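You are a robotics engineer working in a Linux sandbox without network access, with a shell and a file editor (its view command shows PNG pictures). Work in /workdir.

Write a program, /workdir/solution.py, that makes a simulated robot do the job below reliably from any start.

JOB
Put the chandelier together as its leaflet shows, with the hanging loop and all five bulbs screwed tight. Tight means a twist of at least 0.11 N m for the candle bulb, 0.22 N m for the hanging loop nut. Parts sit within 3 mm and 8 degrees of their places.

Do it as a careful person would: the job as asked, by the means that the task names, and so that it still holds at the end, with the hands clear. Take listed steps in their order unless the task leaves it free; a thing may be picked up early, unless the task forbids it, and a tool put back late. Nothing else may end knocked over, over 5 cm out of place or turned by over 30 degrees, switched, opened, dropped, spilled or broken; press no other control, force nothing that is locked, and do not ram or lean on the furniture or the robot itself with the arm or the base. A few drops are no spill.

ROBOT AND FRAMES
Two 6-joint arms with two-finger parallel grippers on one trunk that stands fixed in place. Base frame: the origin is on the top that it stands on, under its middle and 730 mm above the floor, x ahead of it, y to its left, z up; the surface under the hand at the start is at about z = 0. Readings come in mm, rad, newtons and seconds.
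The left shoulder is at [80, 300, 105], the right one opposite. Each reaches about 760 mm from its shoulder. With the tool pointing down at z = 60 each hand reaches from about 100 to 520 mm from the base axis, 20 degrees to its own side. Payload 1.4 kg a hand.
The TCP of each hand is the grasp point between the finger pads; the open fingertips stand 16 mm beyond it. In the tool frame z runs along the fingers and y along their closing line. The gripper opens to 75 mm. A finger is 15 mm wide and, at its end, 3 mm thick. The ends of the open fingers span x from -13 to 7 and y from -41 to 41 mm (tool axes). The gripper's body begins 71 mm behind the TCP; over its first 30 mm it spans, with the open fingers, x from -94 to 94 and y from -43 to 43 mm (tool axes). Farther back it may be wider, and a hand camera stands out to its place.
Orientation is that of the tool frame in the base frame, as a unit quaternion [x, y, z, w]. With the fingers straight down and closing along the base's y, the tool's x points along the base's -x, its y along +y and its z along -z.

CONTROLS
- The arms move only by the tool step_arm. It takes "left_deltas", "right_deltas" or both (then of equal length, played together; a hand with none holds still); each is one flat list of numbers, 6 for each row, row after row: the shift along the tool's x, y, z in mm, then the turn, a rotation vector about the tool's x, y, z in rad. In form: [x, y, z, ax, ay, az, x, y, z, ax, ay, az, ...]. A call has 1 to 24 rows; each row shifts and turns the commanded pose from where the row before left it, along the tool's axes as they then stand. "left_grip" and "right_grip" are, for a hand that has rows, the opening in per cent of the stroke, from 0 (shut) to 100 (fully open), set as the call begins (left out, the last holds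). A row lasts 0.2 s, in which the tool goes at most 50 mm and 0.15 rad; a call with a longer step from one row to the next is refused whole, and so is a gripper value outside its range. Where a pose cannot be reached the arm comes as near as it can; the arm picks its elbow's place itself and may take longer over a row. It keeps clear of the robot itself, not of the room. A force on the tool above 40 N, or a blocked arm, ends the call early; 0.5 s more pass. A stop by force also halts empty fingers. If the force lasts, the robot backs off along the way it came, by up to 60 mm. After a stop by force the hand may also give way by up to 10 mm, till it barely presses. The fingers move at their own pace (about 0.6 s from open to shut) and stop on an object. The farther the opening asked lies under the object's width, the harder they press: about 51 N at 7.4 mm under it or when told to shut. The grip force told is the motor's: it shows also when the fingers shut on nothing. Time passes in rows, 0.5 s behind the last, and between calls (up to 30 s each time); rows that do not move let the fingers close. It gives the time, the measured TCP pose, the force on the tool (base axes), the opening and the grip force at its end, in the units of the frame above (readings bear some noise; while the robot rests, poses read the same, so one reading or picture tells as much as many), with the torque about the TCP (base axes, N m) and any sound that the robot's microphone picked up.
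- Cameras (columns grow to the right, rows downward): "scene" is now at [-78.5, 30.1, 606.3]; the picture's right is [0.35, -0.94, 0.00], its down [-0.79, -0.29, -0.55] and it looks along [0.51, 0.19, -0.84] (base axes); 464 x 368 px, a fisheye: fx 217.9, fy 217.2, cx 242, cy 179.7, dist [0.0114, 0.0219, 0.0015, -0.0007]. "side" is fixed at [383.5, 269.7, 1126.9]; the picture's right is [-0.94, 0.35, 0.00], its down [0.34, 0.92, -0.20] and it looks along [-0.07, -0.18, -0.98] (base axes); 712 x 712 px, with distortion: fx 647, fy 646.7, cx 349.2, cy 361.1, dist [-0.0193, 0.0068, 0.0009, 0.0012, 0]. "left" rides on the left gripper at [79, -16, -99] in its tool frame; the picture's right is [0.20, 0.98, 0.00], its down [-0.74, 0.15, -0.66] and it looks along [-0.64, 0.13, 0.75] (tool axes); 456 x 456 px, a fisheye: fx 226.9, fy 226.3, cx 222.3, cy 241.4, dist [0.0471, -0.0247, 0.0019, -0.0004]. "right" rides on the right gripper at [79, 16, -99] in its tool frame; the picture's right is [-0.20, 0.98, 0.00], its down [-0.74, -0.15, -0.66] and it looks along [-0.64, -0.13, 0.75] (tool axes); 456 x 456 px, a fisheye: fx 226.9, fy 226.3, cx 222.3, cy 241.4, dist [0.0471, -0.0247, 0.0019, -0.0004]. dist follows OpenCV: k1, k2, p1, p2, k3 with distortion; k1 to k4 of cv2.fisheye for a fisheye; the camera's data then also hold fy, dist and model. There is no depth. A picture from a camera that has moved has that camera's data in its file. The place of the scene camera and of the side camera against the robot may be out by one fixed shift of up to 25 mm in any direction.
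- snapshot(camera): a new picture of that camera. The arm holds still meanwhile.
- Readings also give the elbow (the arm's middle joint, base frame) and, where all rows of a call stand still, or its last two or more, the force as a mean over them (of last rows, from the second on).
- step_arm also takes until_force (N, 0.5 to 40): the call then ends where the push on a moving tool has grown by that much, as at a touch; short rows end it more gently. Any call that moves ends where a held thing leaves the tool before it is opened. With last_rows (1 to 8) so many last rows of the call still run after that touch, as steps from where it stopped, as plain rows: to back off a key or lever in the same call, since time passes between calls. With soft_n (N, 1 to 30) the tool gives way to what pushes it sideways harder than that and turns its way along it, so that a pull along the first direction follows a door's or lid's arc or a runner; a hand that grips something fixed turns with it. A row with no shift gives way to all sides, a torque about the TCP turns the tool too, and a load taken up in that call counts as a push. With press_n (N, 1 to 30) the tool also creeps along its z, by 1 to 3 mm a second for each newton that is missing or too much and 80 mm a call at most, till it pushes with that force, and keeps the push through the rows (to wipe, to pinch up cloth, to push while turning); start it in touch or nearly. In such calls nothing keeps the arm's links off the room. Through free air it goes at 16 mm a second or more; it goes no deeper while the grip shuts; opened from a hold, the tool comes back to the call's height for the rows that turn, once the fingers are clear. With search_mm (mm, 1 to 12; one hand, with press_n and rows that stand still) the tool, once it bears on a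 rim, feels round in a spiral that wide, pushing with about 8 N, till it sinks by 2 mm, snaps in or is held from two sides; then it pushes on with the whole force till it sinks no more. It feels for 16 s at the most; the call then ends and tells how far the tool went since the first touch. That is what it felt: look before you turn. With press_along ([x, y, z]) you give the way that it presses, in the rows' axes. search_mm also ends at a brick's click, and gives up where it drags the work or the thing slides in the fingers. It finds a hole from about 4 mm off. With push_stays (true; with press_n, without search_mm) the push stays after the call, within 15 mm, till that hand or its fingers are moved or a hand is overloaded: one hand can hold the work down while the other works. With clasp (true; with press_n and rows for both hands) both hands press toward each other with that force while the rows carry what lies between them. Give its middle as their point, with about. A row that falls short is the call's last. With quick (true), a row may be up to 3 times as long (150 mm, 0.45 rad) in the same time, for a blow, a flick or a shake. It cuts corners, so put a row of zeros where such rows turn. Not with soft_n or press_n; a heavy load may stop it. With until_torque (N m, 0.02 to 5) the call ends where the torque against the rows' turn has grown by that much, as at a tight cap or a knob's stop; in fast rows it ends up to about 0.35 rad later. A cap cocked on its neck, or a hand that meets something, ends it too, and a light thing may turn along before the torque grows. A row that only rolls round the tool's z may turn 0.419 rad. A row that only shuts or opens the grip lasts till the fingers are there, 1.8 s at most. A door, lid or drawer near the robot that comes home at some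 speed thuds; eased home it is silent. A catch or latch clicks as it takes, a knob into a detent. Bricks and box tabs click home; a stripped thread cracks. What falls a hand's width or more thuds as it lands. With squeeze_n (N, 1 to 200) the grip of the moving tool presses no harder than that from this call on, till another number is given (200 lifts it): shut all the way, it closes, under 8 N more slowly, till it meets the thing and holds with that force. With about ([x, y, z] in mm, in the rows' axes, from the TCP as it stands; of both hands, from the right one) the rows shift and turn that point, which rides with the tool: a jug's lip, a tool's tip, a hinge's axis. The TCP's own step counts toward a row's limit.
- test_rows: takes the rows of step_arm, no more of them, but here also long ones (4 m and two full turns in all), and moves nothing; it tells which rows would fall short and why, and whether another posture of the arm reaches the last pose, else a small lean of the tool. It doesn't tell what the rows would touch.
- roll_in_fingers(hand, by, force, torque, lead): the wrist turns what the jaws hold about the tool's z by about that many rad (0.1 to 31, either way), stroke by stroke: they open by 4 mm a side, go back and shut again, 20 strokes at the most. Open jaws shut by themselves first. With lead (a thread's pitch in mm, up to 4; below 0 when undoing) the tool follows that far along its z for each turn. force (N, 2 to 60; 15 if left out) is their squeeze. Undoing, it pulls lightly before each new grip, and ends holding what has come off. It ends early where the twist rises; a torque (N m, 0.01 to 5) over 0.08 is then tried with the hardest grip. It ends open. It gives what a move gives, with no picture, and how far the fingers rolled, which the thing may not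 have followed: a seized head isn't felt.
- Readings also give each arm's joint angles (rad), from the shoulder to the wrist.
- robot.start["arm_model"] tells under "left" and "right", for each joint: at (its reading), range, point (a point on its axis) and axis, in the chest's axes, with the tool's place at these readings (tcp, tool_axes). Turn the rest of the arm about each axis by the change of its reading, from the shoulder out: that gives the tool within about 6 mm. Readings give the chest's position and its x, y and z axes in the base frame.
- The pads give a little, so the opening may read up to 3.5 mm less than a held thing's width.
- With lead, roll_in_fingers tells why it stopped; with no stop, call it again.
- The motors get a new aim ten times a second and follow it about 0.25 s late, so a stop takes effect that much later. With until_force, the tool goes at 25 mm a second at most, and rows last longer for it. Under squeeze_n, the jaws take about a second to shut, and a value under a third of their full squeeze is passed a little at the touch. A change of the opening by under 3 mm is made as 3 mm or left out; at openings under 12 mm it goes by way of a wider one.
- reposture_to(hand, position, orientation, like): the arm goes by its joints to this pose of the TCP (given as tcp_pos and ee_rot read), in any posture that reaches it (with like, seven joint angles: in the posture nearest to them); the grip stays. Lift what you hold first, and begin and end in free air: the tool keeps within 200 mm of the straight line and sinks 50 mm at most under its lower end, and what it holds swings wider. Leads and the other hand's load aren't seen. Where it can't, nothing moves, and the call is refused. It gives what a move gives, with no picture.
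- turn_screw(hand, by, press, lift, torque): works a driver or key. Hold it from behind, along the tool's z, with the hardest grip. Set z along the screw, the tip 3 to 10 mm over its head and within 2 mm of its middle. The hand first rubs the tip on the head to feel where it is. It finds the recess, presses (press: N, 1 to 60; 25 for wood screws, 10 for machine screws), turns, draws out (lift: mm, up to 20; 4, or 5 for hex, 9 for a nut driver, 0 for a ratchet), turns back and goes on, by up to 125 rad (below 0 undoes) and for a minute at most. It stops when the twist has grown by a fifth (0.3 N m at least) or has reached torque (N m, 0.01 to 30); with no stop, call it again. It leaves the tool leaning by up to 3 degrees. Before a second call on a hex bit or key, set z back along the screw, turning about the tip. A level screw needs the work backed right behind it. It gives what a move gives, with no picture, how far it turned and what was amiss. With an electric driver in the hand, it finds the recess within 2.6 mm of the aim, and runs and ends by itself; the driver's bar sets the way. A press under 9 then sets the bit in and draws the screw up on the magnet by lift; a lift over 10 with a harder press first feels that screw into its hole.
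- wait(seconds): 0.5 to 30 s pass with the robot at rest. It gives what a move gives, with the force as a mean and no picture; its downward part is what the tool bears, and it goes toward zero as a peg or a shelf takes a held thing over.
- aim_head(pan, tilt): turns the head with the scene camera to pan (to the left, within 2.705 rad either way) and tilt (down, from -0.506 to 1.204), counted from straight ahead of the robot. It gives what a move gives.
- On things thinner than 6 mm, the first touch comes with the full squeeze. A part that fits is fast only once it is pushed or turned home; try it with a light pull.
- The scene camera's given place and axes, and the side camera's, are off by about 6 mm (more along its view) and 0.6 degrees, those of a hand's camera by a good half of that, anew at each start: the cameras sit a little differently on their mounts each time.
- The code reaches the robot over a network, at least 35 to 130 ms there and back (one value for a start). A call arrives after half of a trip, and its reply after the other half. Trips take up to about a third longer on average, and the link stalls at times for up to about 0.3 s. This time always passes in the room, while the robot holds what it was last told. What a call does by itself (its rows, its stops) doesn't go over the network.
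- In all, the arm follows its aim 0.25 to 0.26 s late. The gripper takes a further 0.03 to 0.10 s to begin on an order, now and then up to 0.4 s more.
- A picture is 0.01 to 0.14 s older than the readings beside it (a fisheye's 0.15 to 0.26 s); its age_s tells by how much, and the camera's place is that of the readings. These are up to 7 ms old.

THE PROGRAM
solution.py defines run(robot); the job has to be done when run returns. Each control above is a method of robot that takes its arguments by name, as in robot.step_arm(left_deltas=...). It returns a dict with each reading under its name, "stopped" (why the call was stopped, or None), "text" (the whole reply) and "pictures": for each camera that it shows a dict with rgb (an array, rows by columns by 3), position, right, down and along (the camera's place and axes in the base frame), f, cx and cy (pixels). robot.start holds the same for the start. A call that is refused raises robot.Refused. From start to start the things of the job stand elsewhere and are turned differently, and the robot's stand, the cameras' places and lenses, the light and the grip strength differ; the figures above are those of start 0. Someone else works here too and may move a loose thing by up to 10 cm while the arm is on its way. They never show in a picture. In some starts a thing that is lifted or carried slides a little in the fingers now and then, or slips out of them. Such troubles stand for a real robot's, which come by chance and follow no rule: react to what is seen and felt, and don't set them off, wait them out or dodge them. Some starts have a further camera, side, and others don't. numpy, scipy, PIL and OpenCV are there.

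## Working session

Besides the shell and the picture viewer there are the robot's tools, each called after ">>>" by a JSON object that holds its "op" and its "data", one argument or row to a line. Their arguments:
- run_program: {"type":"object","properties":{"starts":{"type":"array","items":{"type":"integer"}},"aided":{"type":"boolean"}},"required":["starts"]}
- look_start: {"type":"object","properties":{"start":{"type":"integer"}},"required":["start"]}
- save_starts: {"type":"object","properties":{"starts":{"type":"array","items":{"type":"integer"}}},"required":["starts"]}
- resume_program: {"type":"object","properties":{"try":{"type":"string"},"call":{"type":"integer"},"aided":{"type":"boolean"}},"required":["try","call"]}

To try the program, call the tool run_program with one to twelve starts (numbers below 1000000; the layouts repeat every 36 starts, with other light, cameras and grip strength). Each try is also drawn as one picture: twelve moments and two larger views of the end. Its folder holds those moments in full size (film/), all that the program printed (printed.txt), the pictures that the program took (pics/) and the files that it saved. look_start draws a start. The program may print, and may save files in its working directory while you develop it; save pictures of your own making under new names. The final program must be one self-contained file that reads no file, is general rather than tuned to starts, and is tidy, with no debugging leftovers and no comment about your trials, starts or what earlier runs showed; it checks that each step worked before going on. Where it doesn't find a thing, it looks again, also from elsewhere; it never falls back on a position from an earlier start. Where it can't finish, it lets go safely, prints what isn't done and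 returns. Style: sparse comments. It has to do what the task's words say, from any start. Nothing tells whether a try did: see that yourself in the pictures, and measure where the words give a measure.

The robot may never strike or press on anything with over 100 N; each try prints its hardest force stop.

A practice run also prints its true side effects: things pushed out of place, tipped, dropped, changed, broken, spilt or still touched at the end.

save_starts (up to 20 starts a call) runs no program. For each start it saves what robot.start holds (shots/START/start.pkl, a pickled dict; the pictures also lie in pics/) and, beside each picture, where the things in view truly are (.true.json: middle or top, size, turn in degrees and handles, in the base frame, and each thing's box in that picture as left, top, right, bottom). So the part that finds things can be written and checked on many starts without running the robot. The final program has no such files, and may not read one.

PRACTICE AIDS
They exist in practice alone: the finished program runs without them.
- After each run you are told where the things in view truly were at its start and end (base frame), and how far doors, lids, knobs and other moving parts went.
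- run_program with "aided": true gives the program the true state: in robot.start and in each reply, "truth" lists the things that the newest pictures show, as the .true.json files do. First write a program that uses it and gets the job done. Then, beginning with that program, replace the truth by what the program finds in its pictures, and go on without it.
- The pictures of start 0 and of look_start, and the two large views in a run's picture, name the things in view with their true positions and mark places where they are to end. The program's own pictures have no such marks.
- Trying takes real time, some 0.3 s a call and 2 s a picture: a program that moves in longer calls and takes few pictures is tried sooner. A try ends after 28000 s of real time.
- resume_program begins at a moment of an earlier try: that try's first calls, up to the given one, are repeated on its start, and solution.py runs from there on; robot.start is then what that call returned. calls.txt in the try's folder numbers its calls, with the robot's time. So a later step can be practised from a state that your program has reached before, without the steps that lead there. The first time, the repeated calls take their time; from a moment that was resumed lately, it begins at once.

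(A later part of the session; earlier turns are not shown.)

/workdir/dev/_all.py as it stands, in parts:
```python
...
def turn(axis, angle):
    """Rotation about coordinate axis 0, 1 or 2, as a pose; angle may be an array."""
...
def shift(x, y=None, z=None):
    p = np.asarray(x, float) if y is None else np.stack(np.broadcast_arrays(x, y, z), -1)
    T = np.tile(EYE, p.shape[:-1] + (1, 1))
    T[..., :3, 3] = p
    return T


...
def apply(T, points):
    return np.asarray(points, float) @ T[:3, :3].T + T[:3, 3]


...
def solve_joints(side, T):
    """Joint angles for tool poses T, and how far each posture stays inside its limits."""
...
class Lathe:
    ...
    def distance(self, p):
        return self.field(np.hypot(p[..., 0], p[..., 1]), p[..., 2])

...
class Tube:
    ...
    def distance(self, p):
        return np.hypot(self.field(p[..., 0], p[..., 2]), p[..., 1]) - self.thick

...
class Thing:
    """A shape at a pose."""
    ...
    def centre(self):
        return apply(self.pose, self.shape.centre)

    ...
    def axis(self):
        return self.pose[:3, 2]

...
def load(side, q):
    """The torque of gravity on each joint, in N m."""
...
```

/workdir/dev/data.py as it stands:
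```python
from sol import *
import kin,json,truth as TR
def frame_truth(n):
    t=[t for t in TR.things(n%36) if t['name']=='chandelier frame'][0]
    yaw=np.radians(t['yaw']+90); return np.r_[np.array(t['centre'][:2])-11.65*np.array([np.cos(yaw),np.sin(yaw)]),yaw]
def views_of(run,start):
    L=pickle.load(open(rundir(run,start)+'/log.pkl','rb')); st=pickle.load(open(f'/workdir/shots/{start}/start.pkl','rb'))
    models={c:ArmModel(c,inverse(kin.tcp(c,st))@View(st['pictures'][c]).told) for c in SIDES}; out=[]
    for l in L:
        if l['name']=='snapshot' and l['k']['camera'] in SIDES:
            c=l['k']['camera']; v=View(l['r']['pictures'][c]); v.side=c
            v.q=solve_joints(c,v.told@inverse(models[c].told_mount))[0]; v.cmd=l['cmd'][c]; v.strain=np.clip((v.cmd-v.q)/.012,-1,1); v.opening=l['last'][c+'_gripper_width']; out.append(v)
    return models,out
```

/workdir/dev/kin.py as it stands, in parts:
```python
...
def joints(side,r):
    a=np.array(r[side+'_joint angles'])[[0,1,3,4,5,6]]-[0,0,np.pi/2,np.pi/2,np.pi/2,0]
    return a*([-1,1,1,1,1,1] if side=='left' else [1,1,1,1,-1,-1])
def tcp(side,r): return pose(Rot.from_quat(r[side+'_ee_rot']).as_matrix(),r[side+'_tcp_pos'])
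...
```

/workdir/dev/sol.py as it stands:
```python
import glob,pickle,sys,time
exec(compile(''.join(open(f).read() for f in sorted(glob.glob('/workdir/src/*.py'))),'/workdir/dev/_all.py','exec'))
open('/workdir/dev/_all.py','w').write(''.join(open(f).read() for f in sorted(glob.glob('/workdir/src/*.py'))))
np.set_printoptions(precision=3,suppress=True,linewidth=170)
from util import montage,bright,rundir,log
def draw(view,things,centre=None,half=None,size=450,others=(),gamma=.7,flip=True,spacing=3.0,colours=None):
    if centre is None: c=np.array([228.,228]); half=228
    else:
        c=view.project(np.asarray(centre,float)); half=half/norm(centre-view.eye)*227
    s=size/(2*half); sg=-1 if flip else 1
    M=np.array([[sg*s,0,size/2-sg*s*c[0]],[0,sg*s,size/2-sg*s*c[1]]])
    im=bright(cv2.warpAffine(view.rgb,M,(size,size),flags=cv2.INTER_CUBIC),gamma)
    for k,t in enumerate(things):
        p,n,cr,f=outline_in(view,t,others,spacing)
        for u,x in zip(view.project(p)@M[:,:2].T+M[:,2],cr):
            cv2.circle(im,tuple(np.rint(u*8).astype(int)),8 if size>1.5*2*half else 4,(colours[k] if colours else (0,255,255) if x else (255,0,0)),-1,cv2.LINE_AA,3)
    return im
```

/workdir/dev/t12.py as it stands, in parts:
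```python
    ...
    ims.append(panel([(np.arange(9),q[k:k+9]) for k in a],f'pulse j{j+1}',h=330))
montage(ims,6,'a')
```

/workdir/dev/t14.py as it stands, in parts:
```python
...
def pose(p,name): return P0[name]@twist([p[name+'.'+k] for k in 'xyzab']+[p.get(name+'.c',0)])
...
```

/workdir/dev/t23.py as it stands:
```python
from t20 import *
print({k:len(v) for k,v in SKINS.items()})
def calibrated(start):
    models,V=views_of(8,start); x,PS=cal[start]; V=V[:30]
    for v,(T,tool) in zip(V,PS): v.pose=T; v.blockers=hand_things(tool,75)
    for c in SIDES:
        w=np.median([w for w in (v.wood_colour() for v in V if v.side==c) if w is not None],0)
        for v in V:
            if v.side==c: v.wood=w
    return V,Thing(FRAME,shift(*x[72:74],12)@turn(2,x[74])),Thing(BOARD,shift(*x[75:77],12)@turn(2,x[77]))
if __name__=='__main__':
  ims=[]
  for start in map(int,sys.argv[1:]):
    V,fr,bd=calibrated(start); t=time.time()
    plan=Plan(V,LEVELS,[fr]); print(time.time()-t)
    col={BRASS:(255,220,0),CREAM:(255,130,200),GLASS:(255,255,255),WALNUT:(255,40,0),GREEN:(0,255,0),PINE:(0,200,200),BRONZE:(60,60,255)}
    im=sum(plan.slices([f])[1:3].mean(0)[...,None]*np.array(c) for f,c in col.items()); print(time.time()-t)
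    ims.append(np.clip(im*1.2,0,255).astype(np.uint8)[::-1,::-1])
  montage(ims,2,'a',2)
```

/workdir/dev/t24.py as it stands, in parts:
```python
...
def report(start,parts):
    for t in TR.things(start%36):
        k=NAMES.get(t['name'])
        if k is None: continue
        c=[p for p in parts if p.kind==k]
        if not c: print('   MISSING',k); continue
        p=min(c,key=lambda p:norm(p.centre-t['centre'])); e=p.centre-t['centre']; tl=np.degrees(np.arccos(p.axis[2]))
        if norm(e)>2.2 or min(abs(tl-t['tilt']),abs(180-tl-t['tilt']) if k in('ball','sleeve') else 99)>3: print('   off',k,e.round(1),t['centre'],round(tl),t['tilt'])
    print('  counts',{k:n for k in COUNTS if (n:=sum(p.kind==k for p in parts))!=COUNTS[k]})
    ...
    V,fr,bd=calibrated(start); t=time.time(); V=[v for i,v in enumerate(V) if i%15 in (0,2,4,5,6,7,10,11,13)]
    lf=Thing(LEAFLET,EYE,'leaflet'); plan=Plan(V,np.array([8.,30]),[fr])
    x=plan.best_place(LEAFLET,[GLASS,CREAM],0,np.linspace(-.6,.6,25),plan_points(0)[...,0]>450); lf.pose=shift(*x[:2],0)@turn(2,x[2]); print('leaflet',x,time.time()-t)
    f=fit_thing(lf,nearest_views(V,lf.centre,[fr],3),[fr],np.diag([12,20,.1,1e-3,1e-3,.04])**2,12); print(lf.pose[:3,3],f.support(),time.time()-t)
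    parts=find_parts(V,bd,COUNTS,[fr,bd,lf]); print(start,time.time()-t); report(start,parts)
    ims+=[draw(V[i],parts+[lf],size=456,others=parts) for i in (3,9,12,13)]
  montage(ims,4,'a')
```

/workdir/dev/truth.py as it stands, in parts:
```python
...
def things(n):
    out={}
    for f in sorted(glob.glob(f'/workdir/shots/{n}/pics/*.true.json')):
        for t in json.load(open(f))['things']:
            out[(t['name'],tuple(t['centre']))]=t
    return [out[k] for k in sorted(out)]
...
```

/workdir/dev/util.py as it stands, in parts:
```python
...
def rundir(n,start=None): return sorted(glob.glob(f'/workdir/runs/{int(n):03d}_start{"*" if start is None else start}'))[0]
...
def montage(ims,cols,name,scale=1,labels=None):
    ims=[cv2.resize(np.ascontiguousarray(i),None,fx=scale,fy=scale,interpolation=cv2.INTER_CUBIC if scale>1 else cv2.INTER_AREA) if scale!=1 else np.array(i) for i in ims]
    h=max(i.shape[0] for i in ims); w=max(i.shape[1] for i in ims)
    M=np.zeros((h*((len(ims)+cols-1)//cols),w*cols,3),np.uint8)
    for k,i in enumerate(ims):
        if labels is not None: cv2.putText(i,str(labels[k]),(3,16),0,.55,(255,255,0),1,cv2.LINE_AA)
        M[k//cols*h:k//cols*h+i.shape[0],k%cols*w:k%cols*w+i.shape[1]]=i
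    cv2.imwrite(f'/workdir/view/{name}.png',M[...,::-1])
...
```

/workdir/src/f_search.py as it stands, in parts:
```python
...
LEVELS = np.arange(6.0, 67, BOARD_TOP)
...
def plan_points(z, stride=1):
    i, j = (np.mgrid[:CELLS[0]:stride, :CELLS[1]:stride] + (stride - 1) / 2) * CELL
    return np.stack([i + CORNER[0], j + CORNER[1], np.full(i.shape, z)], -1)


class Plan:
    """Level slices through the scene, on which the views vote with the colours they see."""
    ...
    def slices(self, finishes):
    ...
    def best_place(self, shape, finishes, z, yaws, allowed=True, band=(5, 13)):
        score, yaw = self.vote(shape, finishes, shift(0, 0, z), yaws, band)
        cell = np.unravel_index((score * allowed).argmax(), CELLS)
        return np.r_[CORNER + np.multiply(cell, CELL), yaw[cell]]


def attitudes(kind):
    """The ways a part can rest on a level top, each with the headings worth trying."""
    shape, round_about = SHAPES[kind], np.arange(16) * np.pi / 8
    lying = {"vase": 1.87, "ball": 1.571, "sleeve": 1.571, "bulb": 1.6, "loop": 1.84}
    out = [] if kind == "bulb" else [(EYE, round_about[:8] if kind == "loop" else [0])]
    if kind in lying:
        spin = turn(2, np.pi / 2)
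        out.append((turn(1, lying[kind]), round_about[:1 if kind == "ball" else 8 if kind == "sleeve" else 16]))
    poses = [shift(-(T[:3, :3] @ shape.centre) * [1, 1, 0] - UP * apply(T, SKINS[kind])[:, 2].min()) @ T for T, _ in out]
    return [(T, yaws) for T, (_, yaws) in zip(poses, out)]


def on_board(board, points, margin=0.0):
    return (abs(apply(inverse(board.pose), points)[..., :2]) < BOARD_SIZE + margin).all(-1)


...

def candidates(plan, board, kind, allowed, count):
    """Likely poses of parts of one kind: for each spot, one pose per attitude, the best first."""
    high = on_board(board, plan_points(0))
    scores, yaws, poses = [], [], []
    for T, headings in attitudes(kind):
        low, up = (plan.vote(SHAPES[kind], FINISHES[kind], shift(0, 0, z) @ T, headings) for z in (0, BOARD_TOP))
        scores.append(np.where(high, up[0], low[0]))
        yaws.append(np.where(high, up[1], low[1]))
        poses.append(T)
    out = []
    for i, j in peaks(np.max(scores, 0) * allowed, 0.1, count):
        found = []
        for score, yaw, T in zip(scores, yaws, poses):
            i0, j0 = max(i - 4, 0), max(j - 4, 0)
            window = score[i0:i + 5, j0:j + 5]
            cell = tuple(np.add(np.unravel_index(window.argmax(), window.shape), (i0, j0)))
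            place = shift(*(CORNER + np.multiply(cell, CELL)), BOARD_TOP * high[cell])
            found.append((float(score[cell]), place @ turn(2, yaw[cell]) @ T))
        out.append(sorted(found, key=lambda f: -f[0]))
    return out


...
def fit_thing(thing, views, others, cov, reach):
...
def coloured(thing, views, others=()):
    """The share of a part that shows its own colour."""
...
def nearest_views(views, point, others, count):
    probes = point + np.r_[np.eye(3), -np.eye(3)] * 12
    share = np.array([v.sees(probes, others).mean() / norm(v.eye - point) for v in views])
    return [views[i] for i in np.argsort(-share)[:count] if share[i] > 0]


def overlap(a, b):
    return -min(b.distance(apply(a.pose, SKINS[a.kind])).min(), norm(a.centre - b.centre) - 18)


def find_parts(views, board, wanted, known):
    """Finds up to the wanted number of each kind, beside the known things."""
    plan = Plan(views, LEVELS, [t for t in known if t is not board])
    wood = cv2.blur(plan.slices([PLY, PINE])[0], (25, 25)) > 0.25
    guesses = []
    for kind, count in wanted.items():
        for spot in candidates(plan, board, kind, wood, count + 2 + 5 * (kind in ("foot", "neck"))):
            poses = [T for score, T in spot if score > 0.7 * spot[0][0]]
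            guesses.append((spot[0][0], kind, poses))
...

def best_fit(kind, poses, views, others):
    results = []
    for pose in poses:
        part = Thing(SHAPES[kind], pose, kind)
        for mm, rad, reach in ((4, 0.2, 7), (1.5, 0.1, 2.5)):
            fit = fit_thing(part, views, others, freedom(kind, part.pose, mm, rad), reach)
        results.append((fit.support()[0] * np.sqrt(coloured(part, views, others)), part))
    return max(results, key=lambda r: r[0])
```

View /workdir/view/a.png

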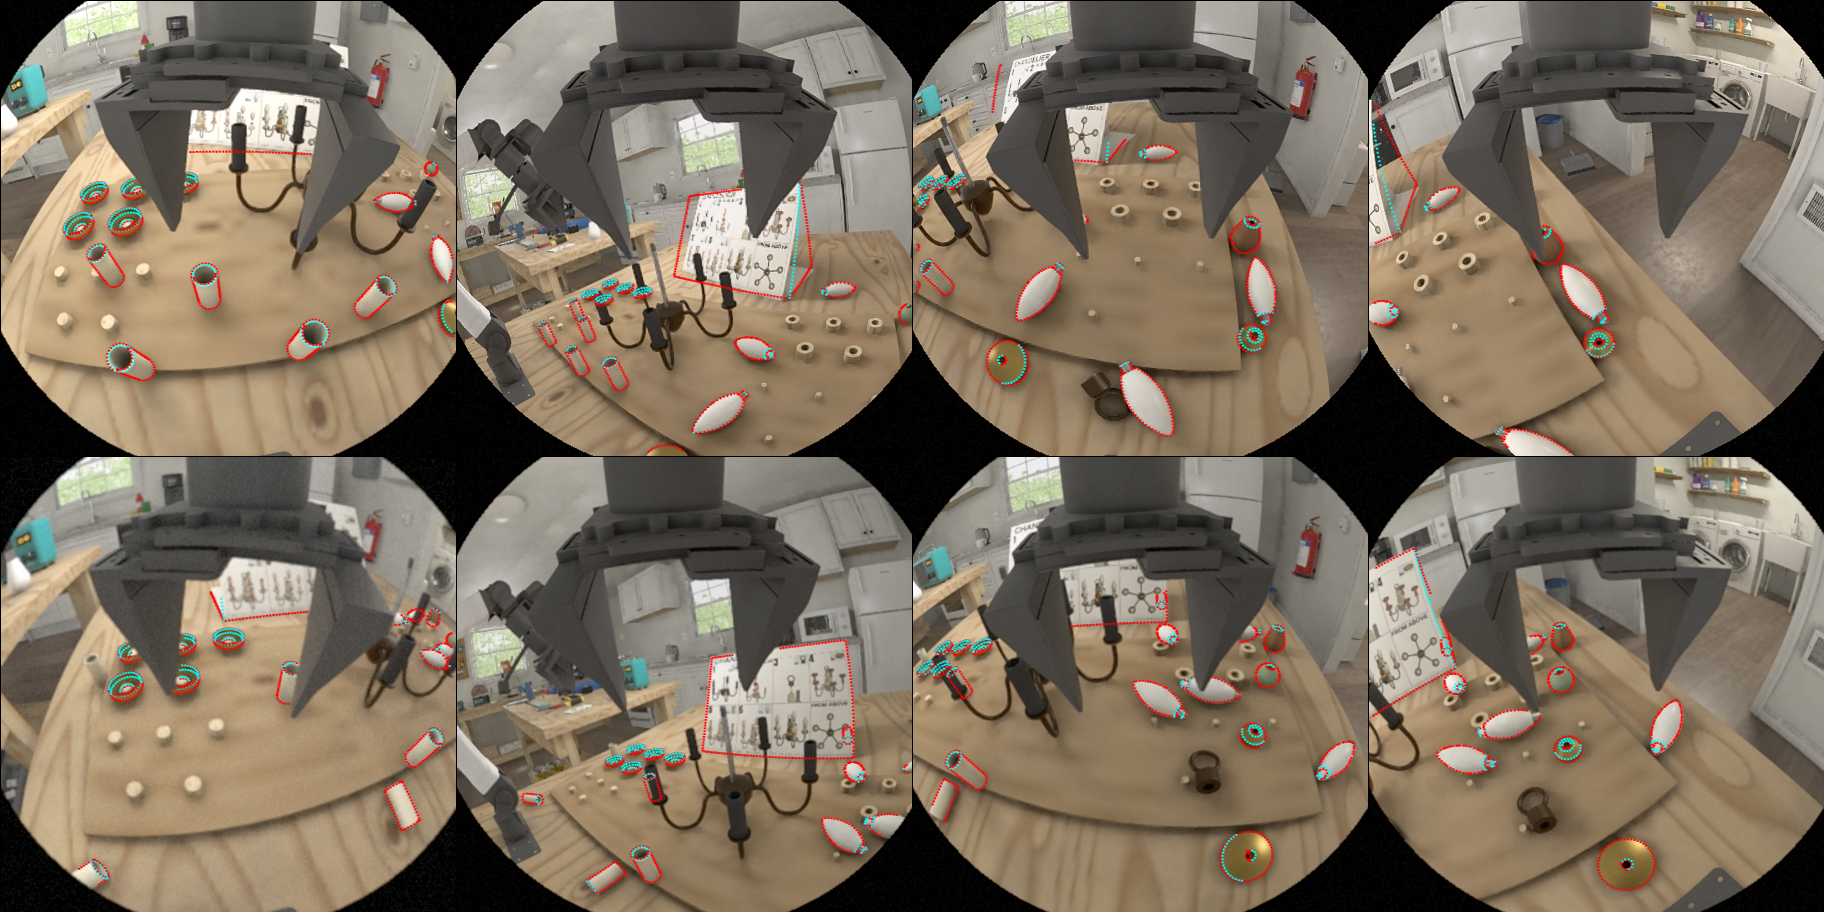

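```bash
cd /workdir && python3 - <<'EOF'
s=open('src/f_search.py').read()
a=s.index('def attitudes'); b=s.index('def on_board')
s=s[:a]+'''def attitudes(kind, tumbled):
    """The ways a part can rest on a level top, each with the headings worth trying."""
    headings = np.arange(16) * np.pi / 8
    tilts = {"vase": [0, 1.87], "ball": [0, 1.571], "sleeve": [0, 1.571], "bulb": [1.6], "loop": [0, 1.84]}.get(kind, [0])
    if tumbled and kind in ("foot", "vase", "neck", "cup"):
        tilts = tilts + [np.pi]
    out = []
    for tilt in tilts:
        T = turn(1, tilt) @ turn(2, np.pi / 2)
        low = apply(T, SKINS[kind])[:, 2].min()
        count = 16 if np.sin(tilt) > 0.5 and kind not in ("ball", "sleeve") else 1
        count = 8 if (kind, tilt) in (("loop", 0), ("sleeve", 1.571)) else count
        out.append((shift(-apply(T, SHAPES[kind].centre) * [1, 1, 0] - UP * low) @ T, headings[:count]))
    return out


'''+s[b:]
s=s.replace("def candidates(plan, board, kind, allowed, count):","def candidates(plan, board, kind, allowed, count, tumbled):").replace("in attitudes(kind):","in attitudes(kind, tumbled):")
a=s.index('def find_parts'); b=s.index('def best_fit')
s=s[:a]+'''def find_parts(views, board, wanted, known, tumbled=False):
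    """Finds up to the wanted number of each kind, beside the known things."""
    known = [t for t in known if t is not board]
    plan = Plan(views, LEVELS, known)
    allowed = cv2.blur(plan.slices([PLY, PINE])[0], (25, 25)) > 0.25
    parts, doubtful, guesses = [], [], []
    for kind, count in wanted.items():
        spots = candidates(plan, board, kind, allowed, count + (7 if FINISHES[kind] == [BRASS] else 2), tumbled)
        guesses += [(spot[0][0], kind, [T for vote, T in spot if vote > 0.6 * spot[0][0]]) for spot in spots]
    if "cup" in wanted:
        guesses += [(2, "cup", [board.pose @ shift(x, y, 8)]) for x, y in PEGS[3][1]]

    def is_free(part):
        return sum(t.kind == part.kind for t in parts) < wanted[part.kind] and all(
            norm(t.centre - part.centre) > 20 and t.distance(part.centre) > 4 for t in known + parts)

    for vote, kind, poses in sorted(guesses, key=lambda g: -g[0]):
        part, others = Thing(SHAPES[kind], poses[0], kind), known + parts
        if not is_free(part):
            continue
        near = nearest_views(views, part.centre, others, 4)
        if vote == 2:
            parts += [part] * (coloured(part, near, others) > 0.6)
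            continue
        score, part = best_fit(kind, poses, near, others)
        print(kind, round(vote, 2), len(poses), round(score, 2), part.centre.round(), part.axis.round(2))
        if score > 0.45 and is_free(part):
            parts.append(part)
        elif score > 0.22:
            doubtful.append((score + vote / 2, part))
    for _, part in sorted(doubtful, key=lambda d: -d[0]):
        if is_free(part):
            parts.append(part)
    return parts


def find_leaflet(views, others):
    front = box((0, -210, 0), (24, 210, 12), PAPER)
    plan = Plan(views, np.array([8.0]), others)
    x, y, yaw = plan.best_place(front, [GLASS, CREAM], 0, np.linspace(-0.6, 0.6, 25), plan_points(0)[..., 0] > 450)
    leaflet = Thing(LEAFLET, shift(x, y, 0) @ turn(2, yaw), "leaflet")
    cov = np.diag([12, 20, 0.1, 1e-3, 1e-3, 0.04]) ** 2
    fit_thing(leaflet, nearest_views(views, leaflet.centre, others, 3), others, cov, 12)
    return leaflet


'''+s[b:]
a=s.index('def overlap'); b=s.index('def find_parts')
s=s[:a]+s[b:]
s=s.replace("parts += [part] * (coloured(part, near, others) > 0.6)","parts += [part] if coloured(part, near, others) > 0.6 else []")
open('src/f_search.py','w').write(s)
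s=open('dev/t24.py').read()
a=s.index("    lf=Thing"); b=s.index("    parts=find")
s=s[:a]+"    lf=find_leaflet(V,[fr]); print('leaflet',lf.pose[:3,3],lf.pose[1,0])\n"+s[b:]
s=s.replace("norm(e)>2.2","norm(e)>5").replace("(3,9,12,13)","(3,9,12)").replace("montage(ims,4","montage(ims,6").replace("size=456","size=330")
open('dev/t24.py','w').write(s)
EOF
cd dev && python3 t24.py 0 22 1 2 7 14 | grep -v -E "^(foot|neck|cup|vase|bulb|sleeve|ball) [0-9.]+ . 0.[5-9]"
```

```text
{'foot': 118, 'vase': 182, 'ball': 202, 'neck': 74, 'loop': 228, 'cup': 157, 'sleeve': 168, 'bulb': 146}
leaflet [650.978 127.845   0.048] -0.29963449634343575
cup 0.5 1 0.38 [483. 466.  27.] [ 0.   -0.01  1.  ]
cup 0.48 1 0.42 [397. 466.  28.] [0.02 0.   1.  ]
cup 0.45 1 0.43 [484. 296.  27.] [0.03 0.01 1.  ]
cup 0.45 1 0.42 [483. 381.  27.] [0.02 0.01 1.  ]
loop 0.38 2 0.38 [ 159. -195.   10.] [-0.66 -0.71 -0.25]
sleeve 0.29 1 0.48 [307. 382.  41.] [0. 0. 1.]
loop 0.26 2 0.05 [304.  46.  34.] [ 0.03 -0.13  0.99]
loop 0.24 2 0.06 [309.  46.  37.] [0.11 0.12 0.99]
cup 0.12 1 0.07 [442. 468.  20.] [ 0.14 -0.07  0.99]
cup 0.12 1 0.05 [535. 408.   8.] [ 0.15 -0.19  0.97]
cup 0.12 1 0.06 [538. 388.   5.] [0.24 0.16 0.96]
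0 13.942845821380615
  counts {}
leaflet [611.079 -21.746   0.032] 0.07309385681373967
cup 0.66 1 0.29 [ 164. -333.    6.] [-0.13  0.08  0.99]
bulb 0.49 1 0.46 [ 559. -390.   16.] [-0.06  0.99 -0.1 ]
loop 0.48 2 0.45 [ 259. -288.   22.] [ 0.96  0.04 -0.27]
cup 0.48 1 0.39 [485. 366.  27.] [ 0. -0.  1.]
cup 0.44 1 0.35 [486. 280.  26.] [ 0.01 -0.    1.  ]
sleeve 0.41 1 0.45 [153.  45.  12.] [ 1.   -0.    0.01]
cup 0.39 1 0.33 [486. 194.  27.] [ 0.02 -0.    1.  ]
sleeve 0.37 1 0.42 [349. 136.  42.] [-0.01  0.01  1.  ]
sleeve 0.25 2 0.32 [442. 424.  31.] [-0. -0.  1.]
cup 0.12 1 0.06 [542. 375.   5.] [ 0.41 -0.02  0.91]
cup 0.11 1 0.05 [445. 368.  21.] [ 0.28 -0.06  0.96]
cup 0.11 1 0.06 [450. 274.  21.] [-0.15 -0.07  0.99]
cup 0.11 1 0.07 [489. 236.  19.] [ 0.06 -0.14  0.99]
sleeve 0.1 1 0.07 [ 759. -236.    9.] [1.   0.01 0.07]
cup 0.1 1 0.05 [538. 290.   7.] [ 0.25 -0.2   0.95]
22 10.712217569351196
   off vase [5.1 1.1 0.7] [526.0, -458.0, 25.0] 1 0
  counts {}
leaflet [570.979 222.645  -0.022] -0.21894136139587725
vase 0.62 2 0.36 [ 91. -39.  18.] [-0.97 -0.2  -0.1 ]
ball 0.61 2 0.48 [257. -63.  31.] [-0.01 -0.04  1.  ]
sleeve 0.56 2 0.47 [100. 463.  12.] [ 1.    0.06 -0.01]
neck 0.55 1 0.4 [ 224. -125.   20.] [-0.02  0.    1.  ]
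cup 0.52 1 0.36 [439. 515.  26.] [ 0.01 -0.01  1.  ]
cup 0.38 1 0.27 [437. 345.  27.] [0.03 0.02 1.  ]
loop 0.37 2 0.42 [ 360. -223.   23.] [-0.92 -0.28 -0.27]
sleeve 0.29 1 0.36 [237. 315.  41.] [-0. -0.  1.]
sleeve 0.28 1 0.31 [376. 325.  41.] [-0.01 -0.    1.  ]
sleeve 0.27 1 0.1 [509. 630.  13.] [-0.37  0.93  0.04]
neck 0.25 1 0.29 [455. 538.  22.] [0.2  0.43 0.88]
sleeve 0.23 1 0.23 [470. 580.  27.] [-0.04 -0.06  1.  ]
neck 0.23 1 0.11 [452. 444.  16.] [-0.04 -0.06  1.  ]
neck 0.22 1 0.06 [360. 538.  18.] [-0.01 -0.04  1.  ]
neck 0.22 1 0.21 [463. 558.   8.] [0.11 0.06 0.99]
neck 0.22 1 0.11 [460. 359.  21.] [-0.11  0.02  0.99]
loop 0.21 2 0.05 [254.  77.  34.] [-0.07  0.06  1.  ]
loop 0.19 2 0.05 [258.  95.  33.] [ 0.3  -0.18  0.94]
sleeve 0.19 1 0.17 [454. 563.  38.] [ 0.02 -0.    1.  ]
cup 0.13 1 0.09 [474. 565.   5.] [0.28 0.24 0.93]
cup 0.12 1 0.04 [442. 481.  21.] [-0.    0.01  1.  ]
cup 0.1 1 0.02 [353. 480.  23.] [0.03 0.11 0.99]
cup 0.1 1 0.05 [396. 521.  18.] [ 0.21 -0.1   0.97]
cup 0.1 1 0.02 [397. 425.  15.] [ 0.22 -0.04  0.98]
1 12.551501512527466
   off sleeve [ 6.5  5.6 -0.6] [463.0, 574.0, 28.0] 4 0
   off vase [-1.  -0.8  0.2] [92.0, -38.0, 18.0] 96 100
  counts {}
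leaflet [589.797 141.029   0.045] 0.08804009627176998
neck 0.68 1 0.46 [ 415. -355.    8.] [-0.    0.02  1.  ]
ball 0.63 2 0.47 [ 594. -307.   19.] [ 1.   -0.05  0.05]
cup 0.45 1 0.36 [489. 464.  28.] [ 0.01 -0.    1.  ]
loop 0.43 2 0.41 [ 460. -108.   23.] [ 0.23  0.93 -0.28]
loop 0.41 2 0.14 [ 454. -120.   41.] [-0.19  0.12  0.98]
loop 0.4 2 0.15 [ 453. -120.   40.] [-0.26  0.1   0.96]
sleeve 0.33 1 0.48 [320. 298.  41.] [-0.01  0.    1.  ]
cup 0.11 1 0.07 [541. 500.   6.] [ 0.17 -0.09  0.98]
cup 0.11 1 0.04 [495. 419.  20.] [-0.16 -0.03  0.99]
cup 0.1 1 0.02 [455. 371.  19.] [-0.14  0.11  0.98]
cup 0.1 1 0.0 [540. 407.  10.] [ 0.01 -0.13  0.99]
2 12.060111284255981
   off bulb [ 1.1 -1.1  0.7] [397.0, -89.0, 29.0] 99 83
  counts {}
leaflet [686.168 146.716   0.009] -0.11619348364800614
neck 0.7 1 0.38 [ 183. -237.   15.] [-0.15 -0.04  0.99]
vase 0.65 2 0.39 [153. -65.  25.] [-0.01 -0.    1.  ]
bulb 0.54 1 0.47 [250. -81.  30.] [-0.66 -0.74 -0.12]
foot 0.5 1 0.41 [383. -89.  20.] [ 0.   -0.01  1.  ]
cup 0.49 1 0.39 [482. 467.  28.] [ 0.01 -0.    1.  ]
loop 0.47 2 0.46 [ 516. -322.   23.] [-0.96  0.02 -0.28]
cup 0.47 1 0.29 [382. -89.  19.] [0.13 0.09 0.99]
foot 0.39 1 0.34 [486. 468.  30.] [0.03 0.02 1.  ]
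cup 0.34 1 0.31 [482. 296.  28.] [0.01 0.03 1.  ]
sleeve 0.33 1 0.45 [315. 284.  41.] [-0. -0.  1.]
foot 0.33 1 0.21 [491. 293.  22.] [0.1  0.07 0.99]
neck 0.32 1 0.22 [390. -98.  19.] [-0.1   0.06  0.99]
neck 0.32 1 0.3 [374. -94.  25.] [0.17 0.09 0.98]
foot 0.31 1 0.11 [ 175. -236.   11.] [ 0.35 -0.04  0.94]
sleeve 0.27 2 0.47 [417. 249.  42.] [-0.01 -0.    1.  ]
neck 0.25 1 0.07 [503. 390.  17.] [-0.11 -0.01  0.99]
neck 0.25 1 0.26 [507. 482.  22.] [0.35 0.29 0.89]
neck 0.22 1 0.19 [509. 295.  21.] [ 0.34 -0.01  0.94]
sleeve 0.18 1 0.32 [427. 310.  42.] [-0.01  0.    1.  ]
cup 0.14 1 0.08 [ 170. -235.   11.] [-0.11  0.01  0.99]
cup 0.13 1 0.06 [ 185. -252.    8.] [-0.01 -0.06  1.  ]
foot 0.12 1 0.12 [536. 486.   4.] [0.3  0.01 0.95]
cup 0.11 1 0.05 [448. 466.  21.] [0.08 0.02 1.  ]
cup 0.11 1 0.01 [537. 387.   3.] [0.08 0.05 1.  ]
cup 0.11 1 0.06 [490. 430.  23.] [ 0.   -0.23  0.97]
cup 0.11 1 0.0 [535. 372.   4.] [0.2  0.1  0.97]
7 13.778978824615479
   off neck [-0.3 -0.6  0.6] [183.0, -236.0, 14.0] 9 27
   off bulb [1.2 1.9 0.1] [565.0, -209.0, 17.0] 90 95
  counts {}
leaflet [642.589 119.122   0.049] 0.19059462856973158
vase 0.69 2 0.42 [ 243. -350.   26.] [0.01 0.01 1.  ]
neck 0.67 1 0.28 [ 195. -281.   13.] [-0.33 -0.12  0.94]
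neck 0.53 1 0.29 [ 569. -186.   10.] [ 0.02 -0.13  0.99]
loop 0.48 2 0.43 [475. -72.  23.] [-0.12 -0.95 -0.29]
cup 0.46 1 0.37 [493. 470.  28.] [ 0.   -0.01  1.  ]
cup 0.45 1 0.39 [408. 470.  28.] [0.01 0.01 1.  ]
cup 0.45 1 0.4 [493. 384.  28.] [0.02 0.01 1.  ]
cup 0.43 1 0.4 [494. 299.  27.] [0.03 0.01 1.  ]
cup 0.4 1 0.39 [409. 384.  27.] [0.04 0.   1.  ]
neck 0.24 1 0.22 [515. 485.  21.] [-0.02  0.13  0.99]
neck 0.23 1 0.2 [430. 486.  20.] [ 0.12 -0.01  0.99]
neck 0.23 1 0.16 [537. 489.   2.] [-0.02 -0.03  1.  ]
neck 0.22 1 0.21 [518. 392.  21.] [0.08 0.08 0.99]
loop 0.2 2 0.14 [311. 148.  37.] [0.07 0.19 0.98]
loop 0.2 2 0.07 [327.  51.  36.] [ 0.19 -0.03  0.98]
neck 0.2 1 0.15 [436. 387.  20.] [-0.03  0.    1.  ]
cup 0.14 1 0.08 [ 188. -289.    7.] [-0.13 -0.05  0.99]
cup 0.12 1 0.09 [545. 496.   4.] [ 0.31 -0.02  0.95]
cup 0.12 1 0.08 [502. 424.  20.] [-0.2  -0.04  0.98]
cup 0.11 1 0.05 [ 208. -264.    5.] [ 0.03 -0.14  0.99]
cup 0.11 1 0.07 [501. 348.  22.] [-0.24  0.15  0.96]
14 12.49590802192688
   off neck [ 0.   0.4 -1.5] [195.0, -281.0, 14.0] 20 31
  counts {}
```

View /workdir/view/a.png

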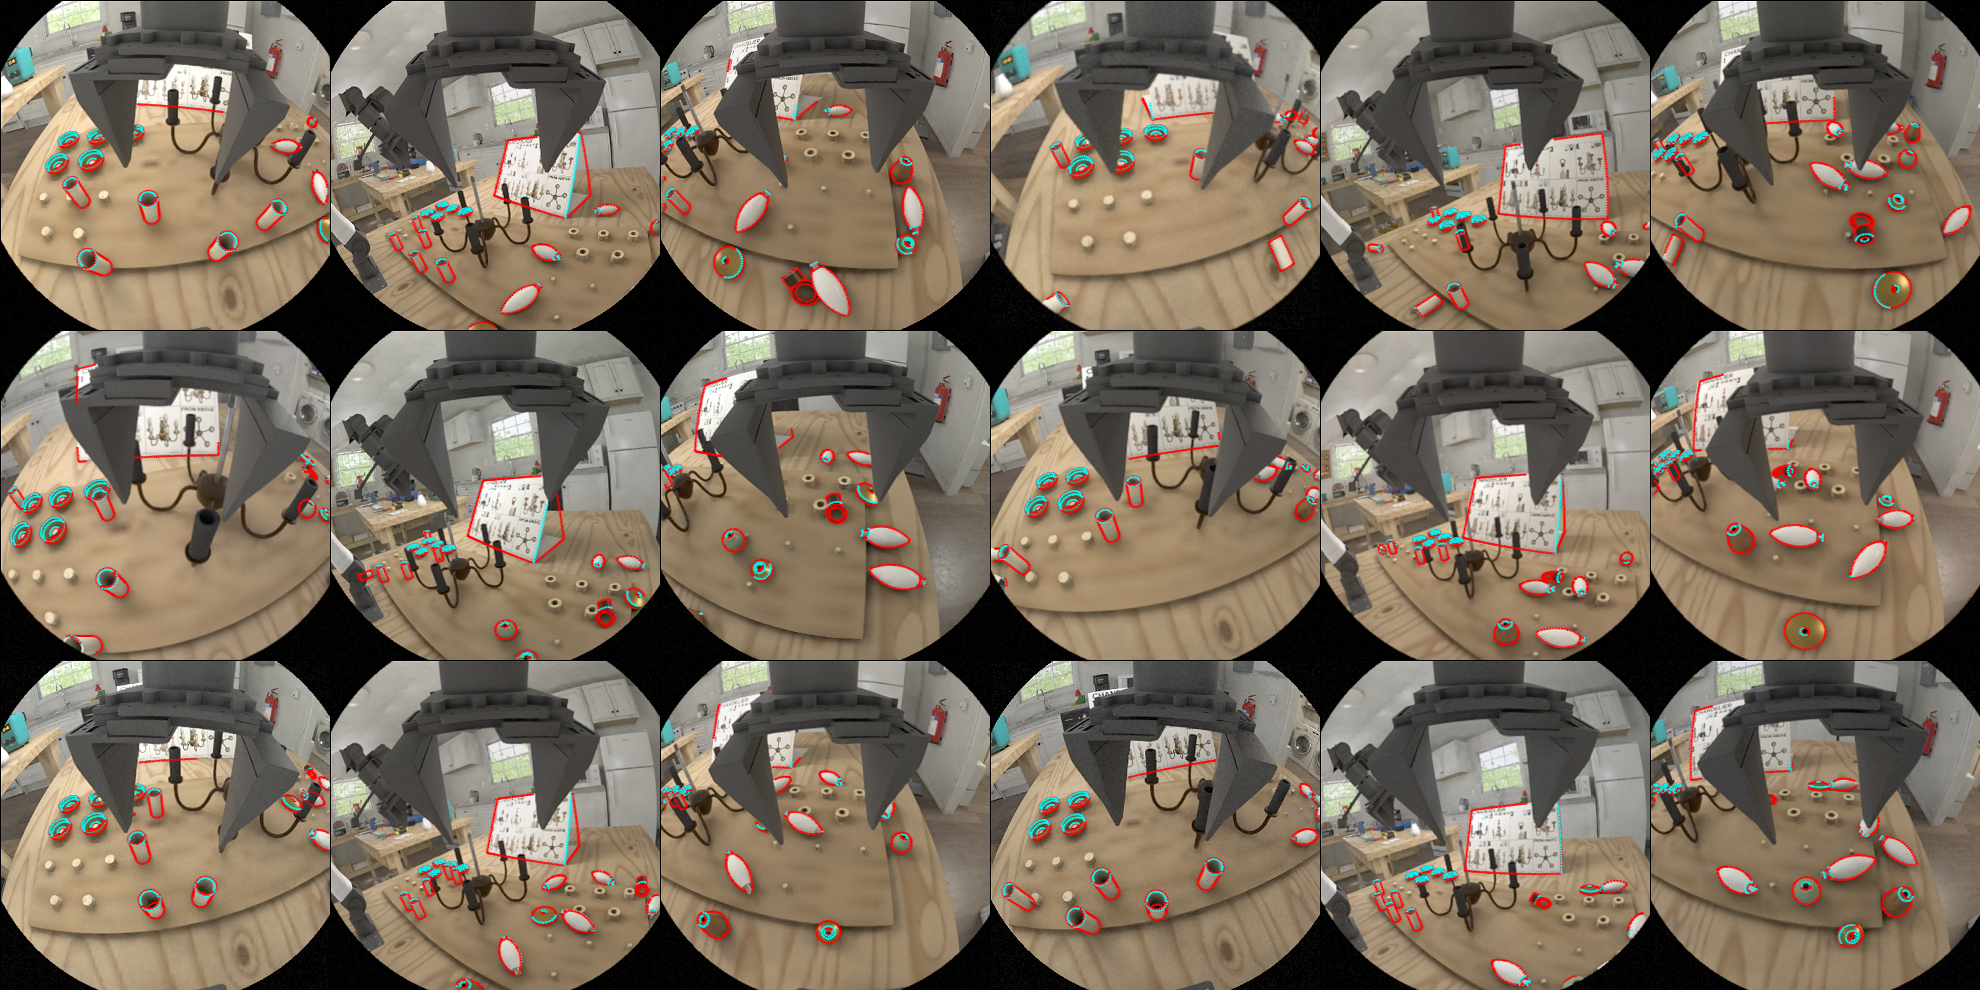

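```bash
cd /workdir
cat dev/kin.py; cat > dev/t25.py <<'EOF'
from data import *
L=pickle.load(open(rundir(8,0)+'/log.pkl','rb')); models,V=views_of(8,0); k=0; A=[];B=[];C=[]
for l in L:
    if l['name']=='snapshot' and l['k']['camera'] in SIDES:
        v=V[k]; k+=1; c=v.side; A.append(l['last'][c+'_joint angles']); B.append(v.q); C.append(solve_joints(c,kin.tcp(c,l['last']))[0])
A,B,C=map(np.array,(A,B,C)); print(A[:3],B[:3]); print((B-C).std(0)*1000)
J=np.array([kin.joints('left',{'left_joint angles':a}) for a in A]); print((B-J).std(0)*1000,(B-J).mean(0)*1000,(C-J).std(0)*1000,(C-J).mean(0)*1000)
print([l['r']['pictures'][l['k']['camera']].keys() for l in L if l['name']=='snapshot'][0])
EOF
cd dev && python3 t25.py; head -30 ../runs/008_start0/calls.txt
```

```text
import numpy as np
from scipy.spatial.transform import Rotation as Rot
SIDE={'left':1,'right':-1}
LO=np.array([-2.5,-1.5,-1.53,-3.1,-1.53,-2.05]); HI=np.array([2.5,2.05,1.48,-0.04,1.53,2.05])
R0=np.diag([-1.,1,-1])
def rx(a): c,s=np.cos(a),np.sin(a); return np.array([[1,0,0],[0,c,-s],[0,s,c]])
def ry(a): c,s=np.cos(a),np.sin(a); return np.array([[c,0,s],[0,1,0],[-s,0,c]])
def rz(a): c,s=np.cos(a),np.sin(a); return np.array([[c,-s,0],[s,c,0],[0,0,1]])
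def pose(R,p):
    T=np.eye(4); T[:3,:3]=R; T[:3,3]=p; return T
def inv(T): return pose(T[:3,:3].T,-T[:3,:3].T@T[:3,3])
def chain(side,q):
    R1=rz(q[0]); p1=np.array([60,300*SIDE[side],105.]); p2=p1+R1@[20,0,0]
    R2=R1@ry(q[1]); p3=p2+R2@[0,0,264]
    R3=R2@ry(q[2]); p4=p3+R3@[245,0,60]
    R4=R3@ry(q[3]); p5=p4+R4@[0,0,-74]
    R5=R4@rx(q[4]); R6=R5@rz(q[5])
    T=pose(R6@R0,p5+R6@[-44,0,-166.25])
    return np.array([p1,p2,p3,p4,p5,p5]),np.array([[0,0,1],R1[:,1],R1[:,1],R1[:,1],R4[:,0],R5[:,2]]),T
def fk(side,q): return chain(side,q)[2]
def jac(side,q):
    P,A,T=chain(side,q)
    return np.vstack([np.cross(A,T[:3,3]-P).T,A.T])
def ik(side,T,check=True):
    R6=T[:3,:3]@R0; W=T[:3,3]-R6@[-44,0,-166.25]-[60,300*SIDE[side],105]
    q1=np.arctan2(W[1],W[0]); M=rz(-q1)@R6
    q5=np.arcsin(np.clip(-M[1,2],-1,1)); a=np.arctan2(M[0,2],M[2,2]); q6=np.arctan2(M[1,0],M[1,1])
    x=np.hypot(W[0],W[1])-20+74*np.sin(a); z=W[2]+74*np.cos(a)
    L=np.hypot(245,60); d=np.hypot(x,z); c=(d*d-264**2-L*L)/(2*264*L)
    if abs(c)>1: return None
    e=np.arccos(c); q2=np.arctan2(x,z)-np.arctan2(L*np.sin(e),264+L*np.cos(e)); q3=e-np.arctan2(245,60)
    q=np.array([q1,q2,q3,a-q2-q3,q5,q6])
    if check and ((q<LO).any() or (q>HI).any()): return None
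    return q
def joints(side,r):
    a=np.array(r[side+'_joint angles'])[[0,1,3,4,5,6]]-[0,0,np.pi/2,np.pi/2,np.pi/2,0]
    return a*([-1,1,1,1,1,1] if side=='left' else [1,1,1,1,-1,-1])
def tcp(side,r): return pose(Rot.from_quat(r[side+'_ee_rot']).as_matrix(),r[side+'_tcp_pos'])
def tool(p,az,tilt,roll=0):
    return pose(rz(az)@ry(-tilt)@rz(roll)@R0,p)
def delta(A,B):
    D=inv(A)@B; return np.r_[D[:3,3],Rot.from_matrix(D[:3,:3]).as_rotvec()]
[[ 0.77  -0.466  0.     1.627  1.255  1.55   0.005]
 [ 0.061 -0.147  0.     1.436  1.164  1.054 -0.511]
 [ 0.063 -0.326  0.     1.682  0.949  1.398  1.155]] [[-0.773 -0.467  0.056 -0.315 -0.017  0.009]
 [-0.062 -0.148 -0.135 -0.408 -0.516 -0.511]
 [-0.064 -0.325  0.109 -0.619 -0.173  1.157]]
[1.529 1.091 1.421 1.533 2.634 1.883]
[989.356   1.164   1.003   1.252 137.88  417.826] [623.062   0.081  -0.182   0.511   0.841  -4.409] [988.441   0.948   1.208   1.25  137.82  417.776] [623.239   0.095  -0.001  -0.088   0.222  -5.314]
dict_keys(['position', 'right', 'down', 'along', 'f', 'cx', 'cy', 'fy', 'dist', 'model', 'age_s', 'rgb'])
1 0.8 s reposture_to
2 1.5 s reposture_to
3 3.3 s step_arm
4 5.1 s step_arm
5 7.6 s step_arm
6 7.7 s snapshot
7 9.8 s step_arm
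8 9.9 s snapshot
9 13.5 s step_arm
10 13.5 s snapshot
11 18.5 s step_arm
12 18.5 s snapshot
13 21.4 s step_arm
14 21.4 s snapshot
15 23.6 s step_arm
16 23.6 s snapshot
17 25.6 s step_arm
18 25.7 s snapshot
19 27.6 s step_arm
20 27.7 s snapshot
21 29.4 s step_arm
22 29.5 s snapshot
23 31.9 s step_arm
24 31.9 s snapshot
25 33.9 s step_arm
26 33.9 s snapshot
27 35.7 s step_arm
28 35.8 s snapshot
29 39.3 s step_arm
30 39.4 s snapshot
```

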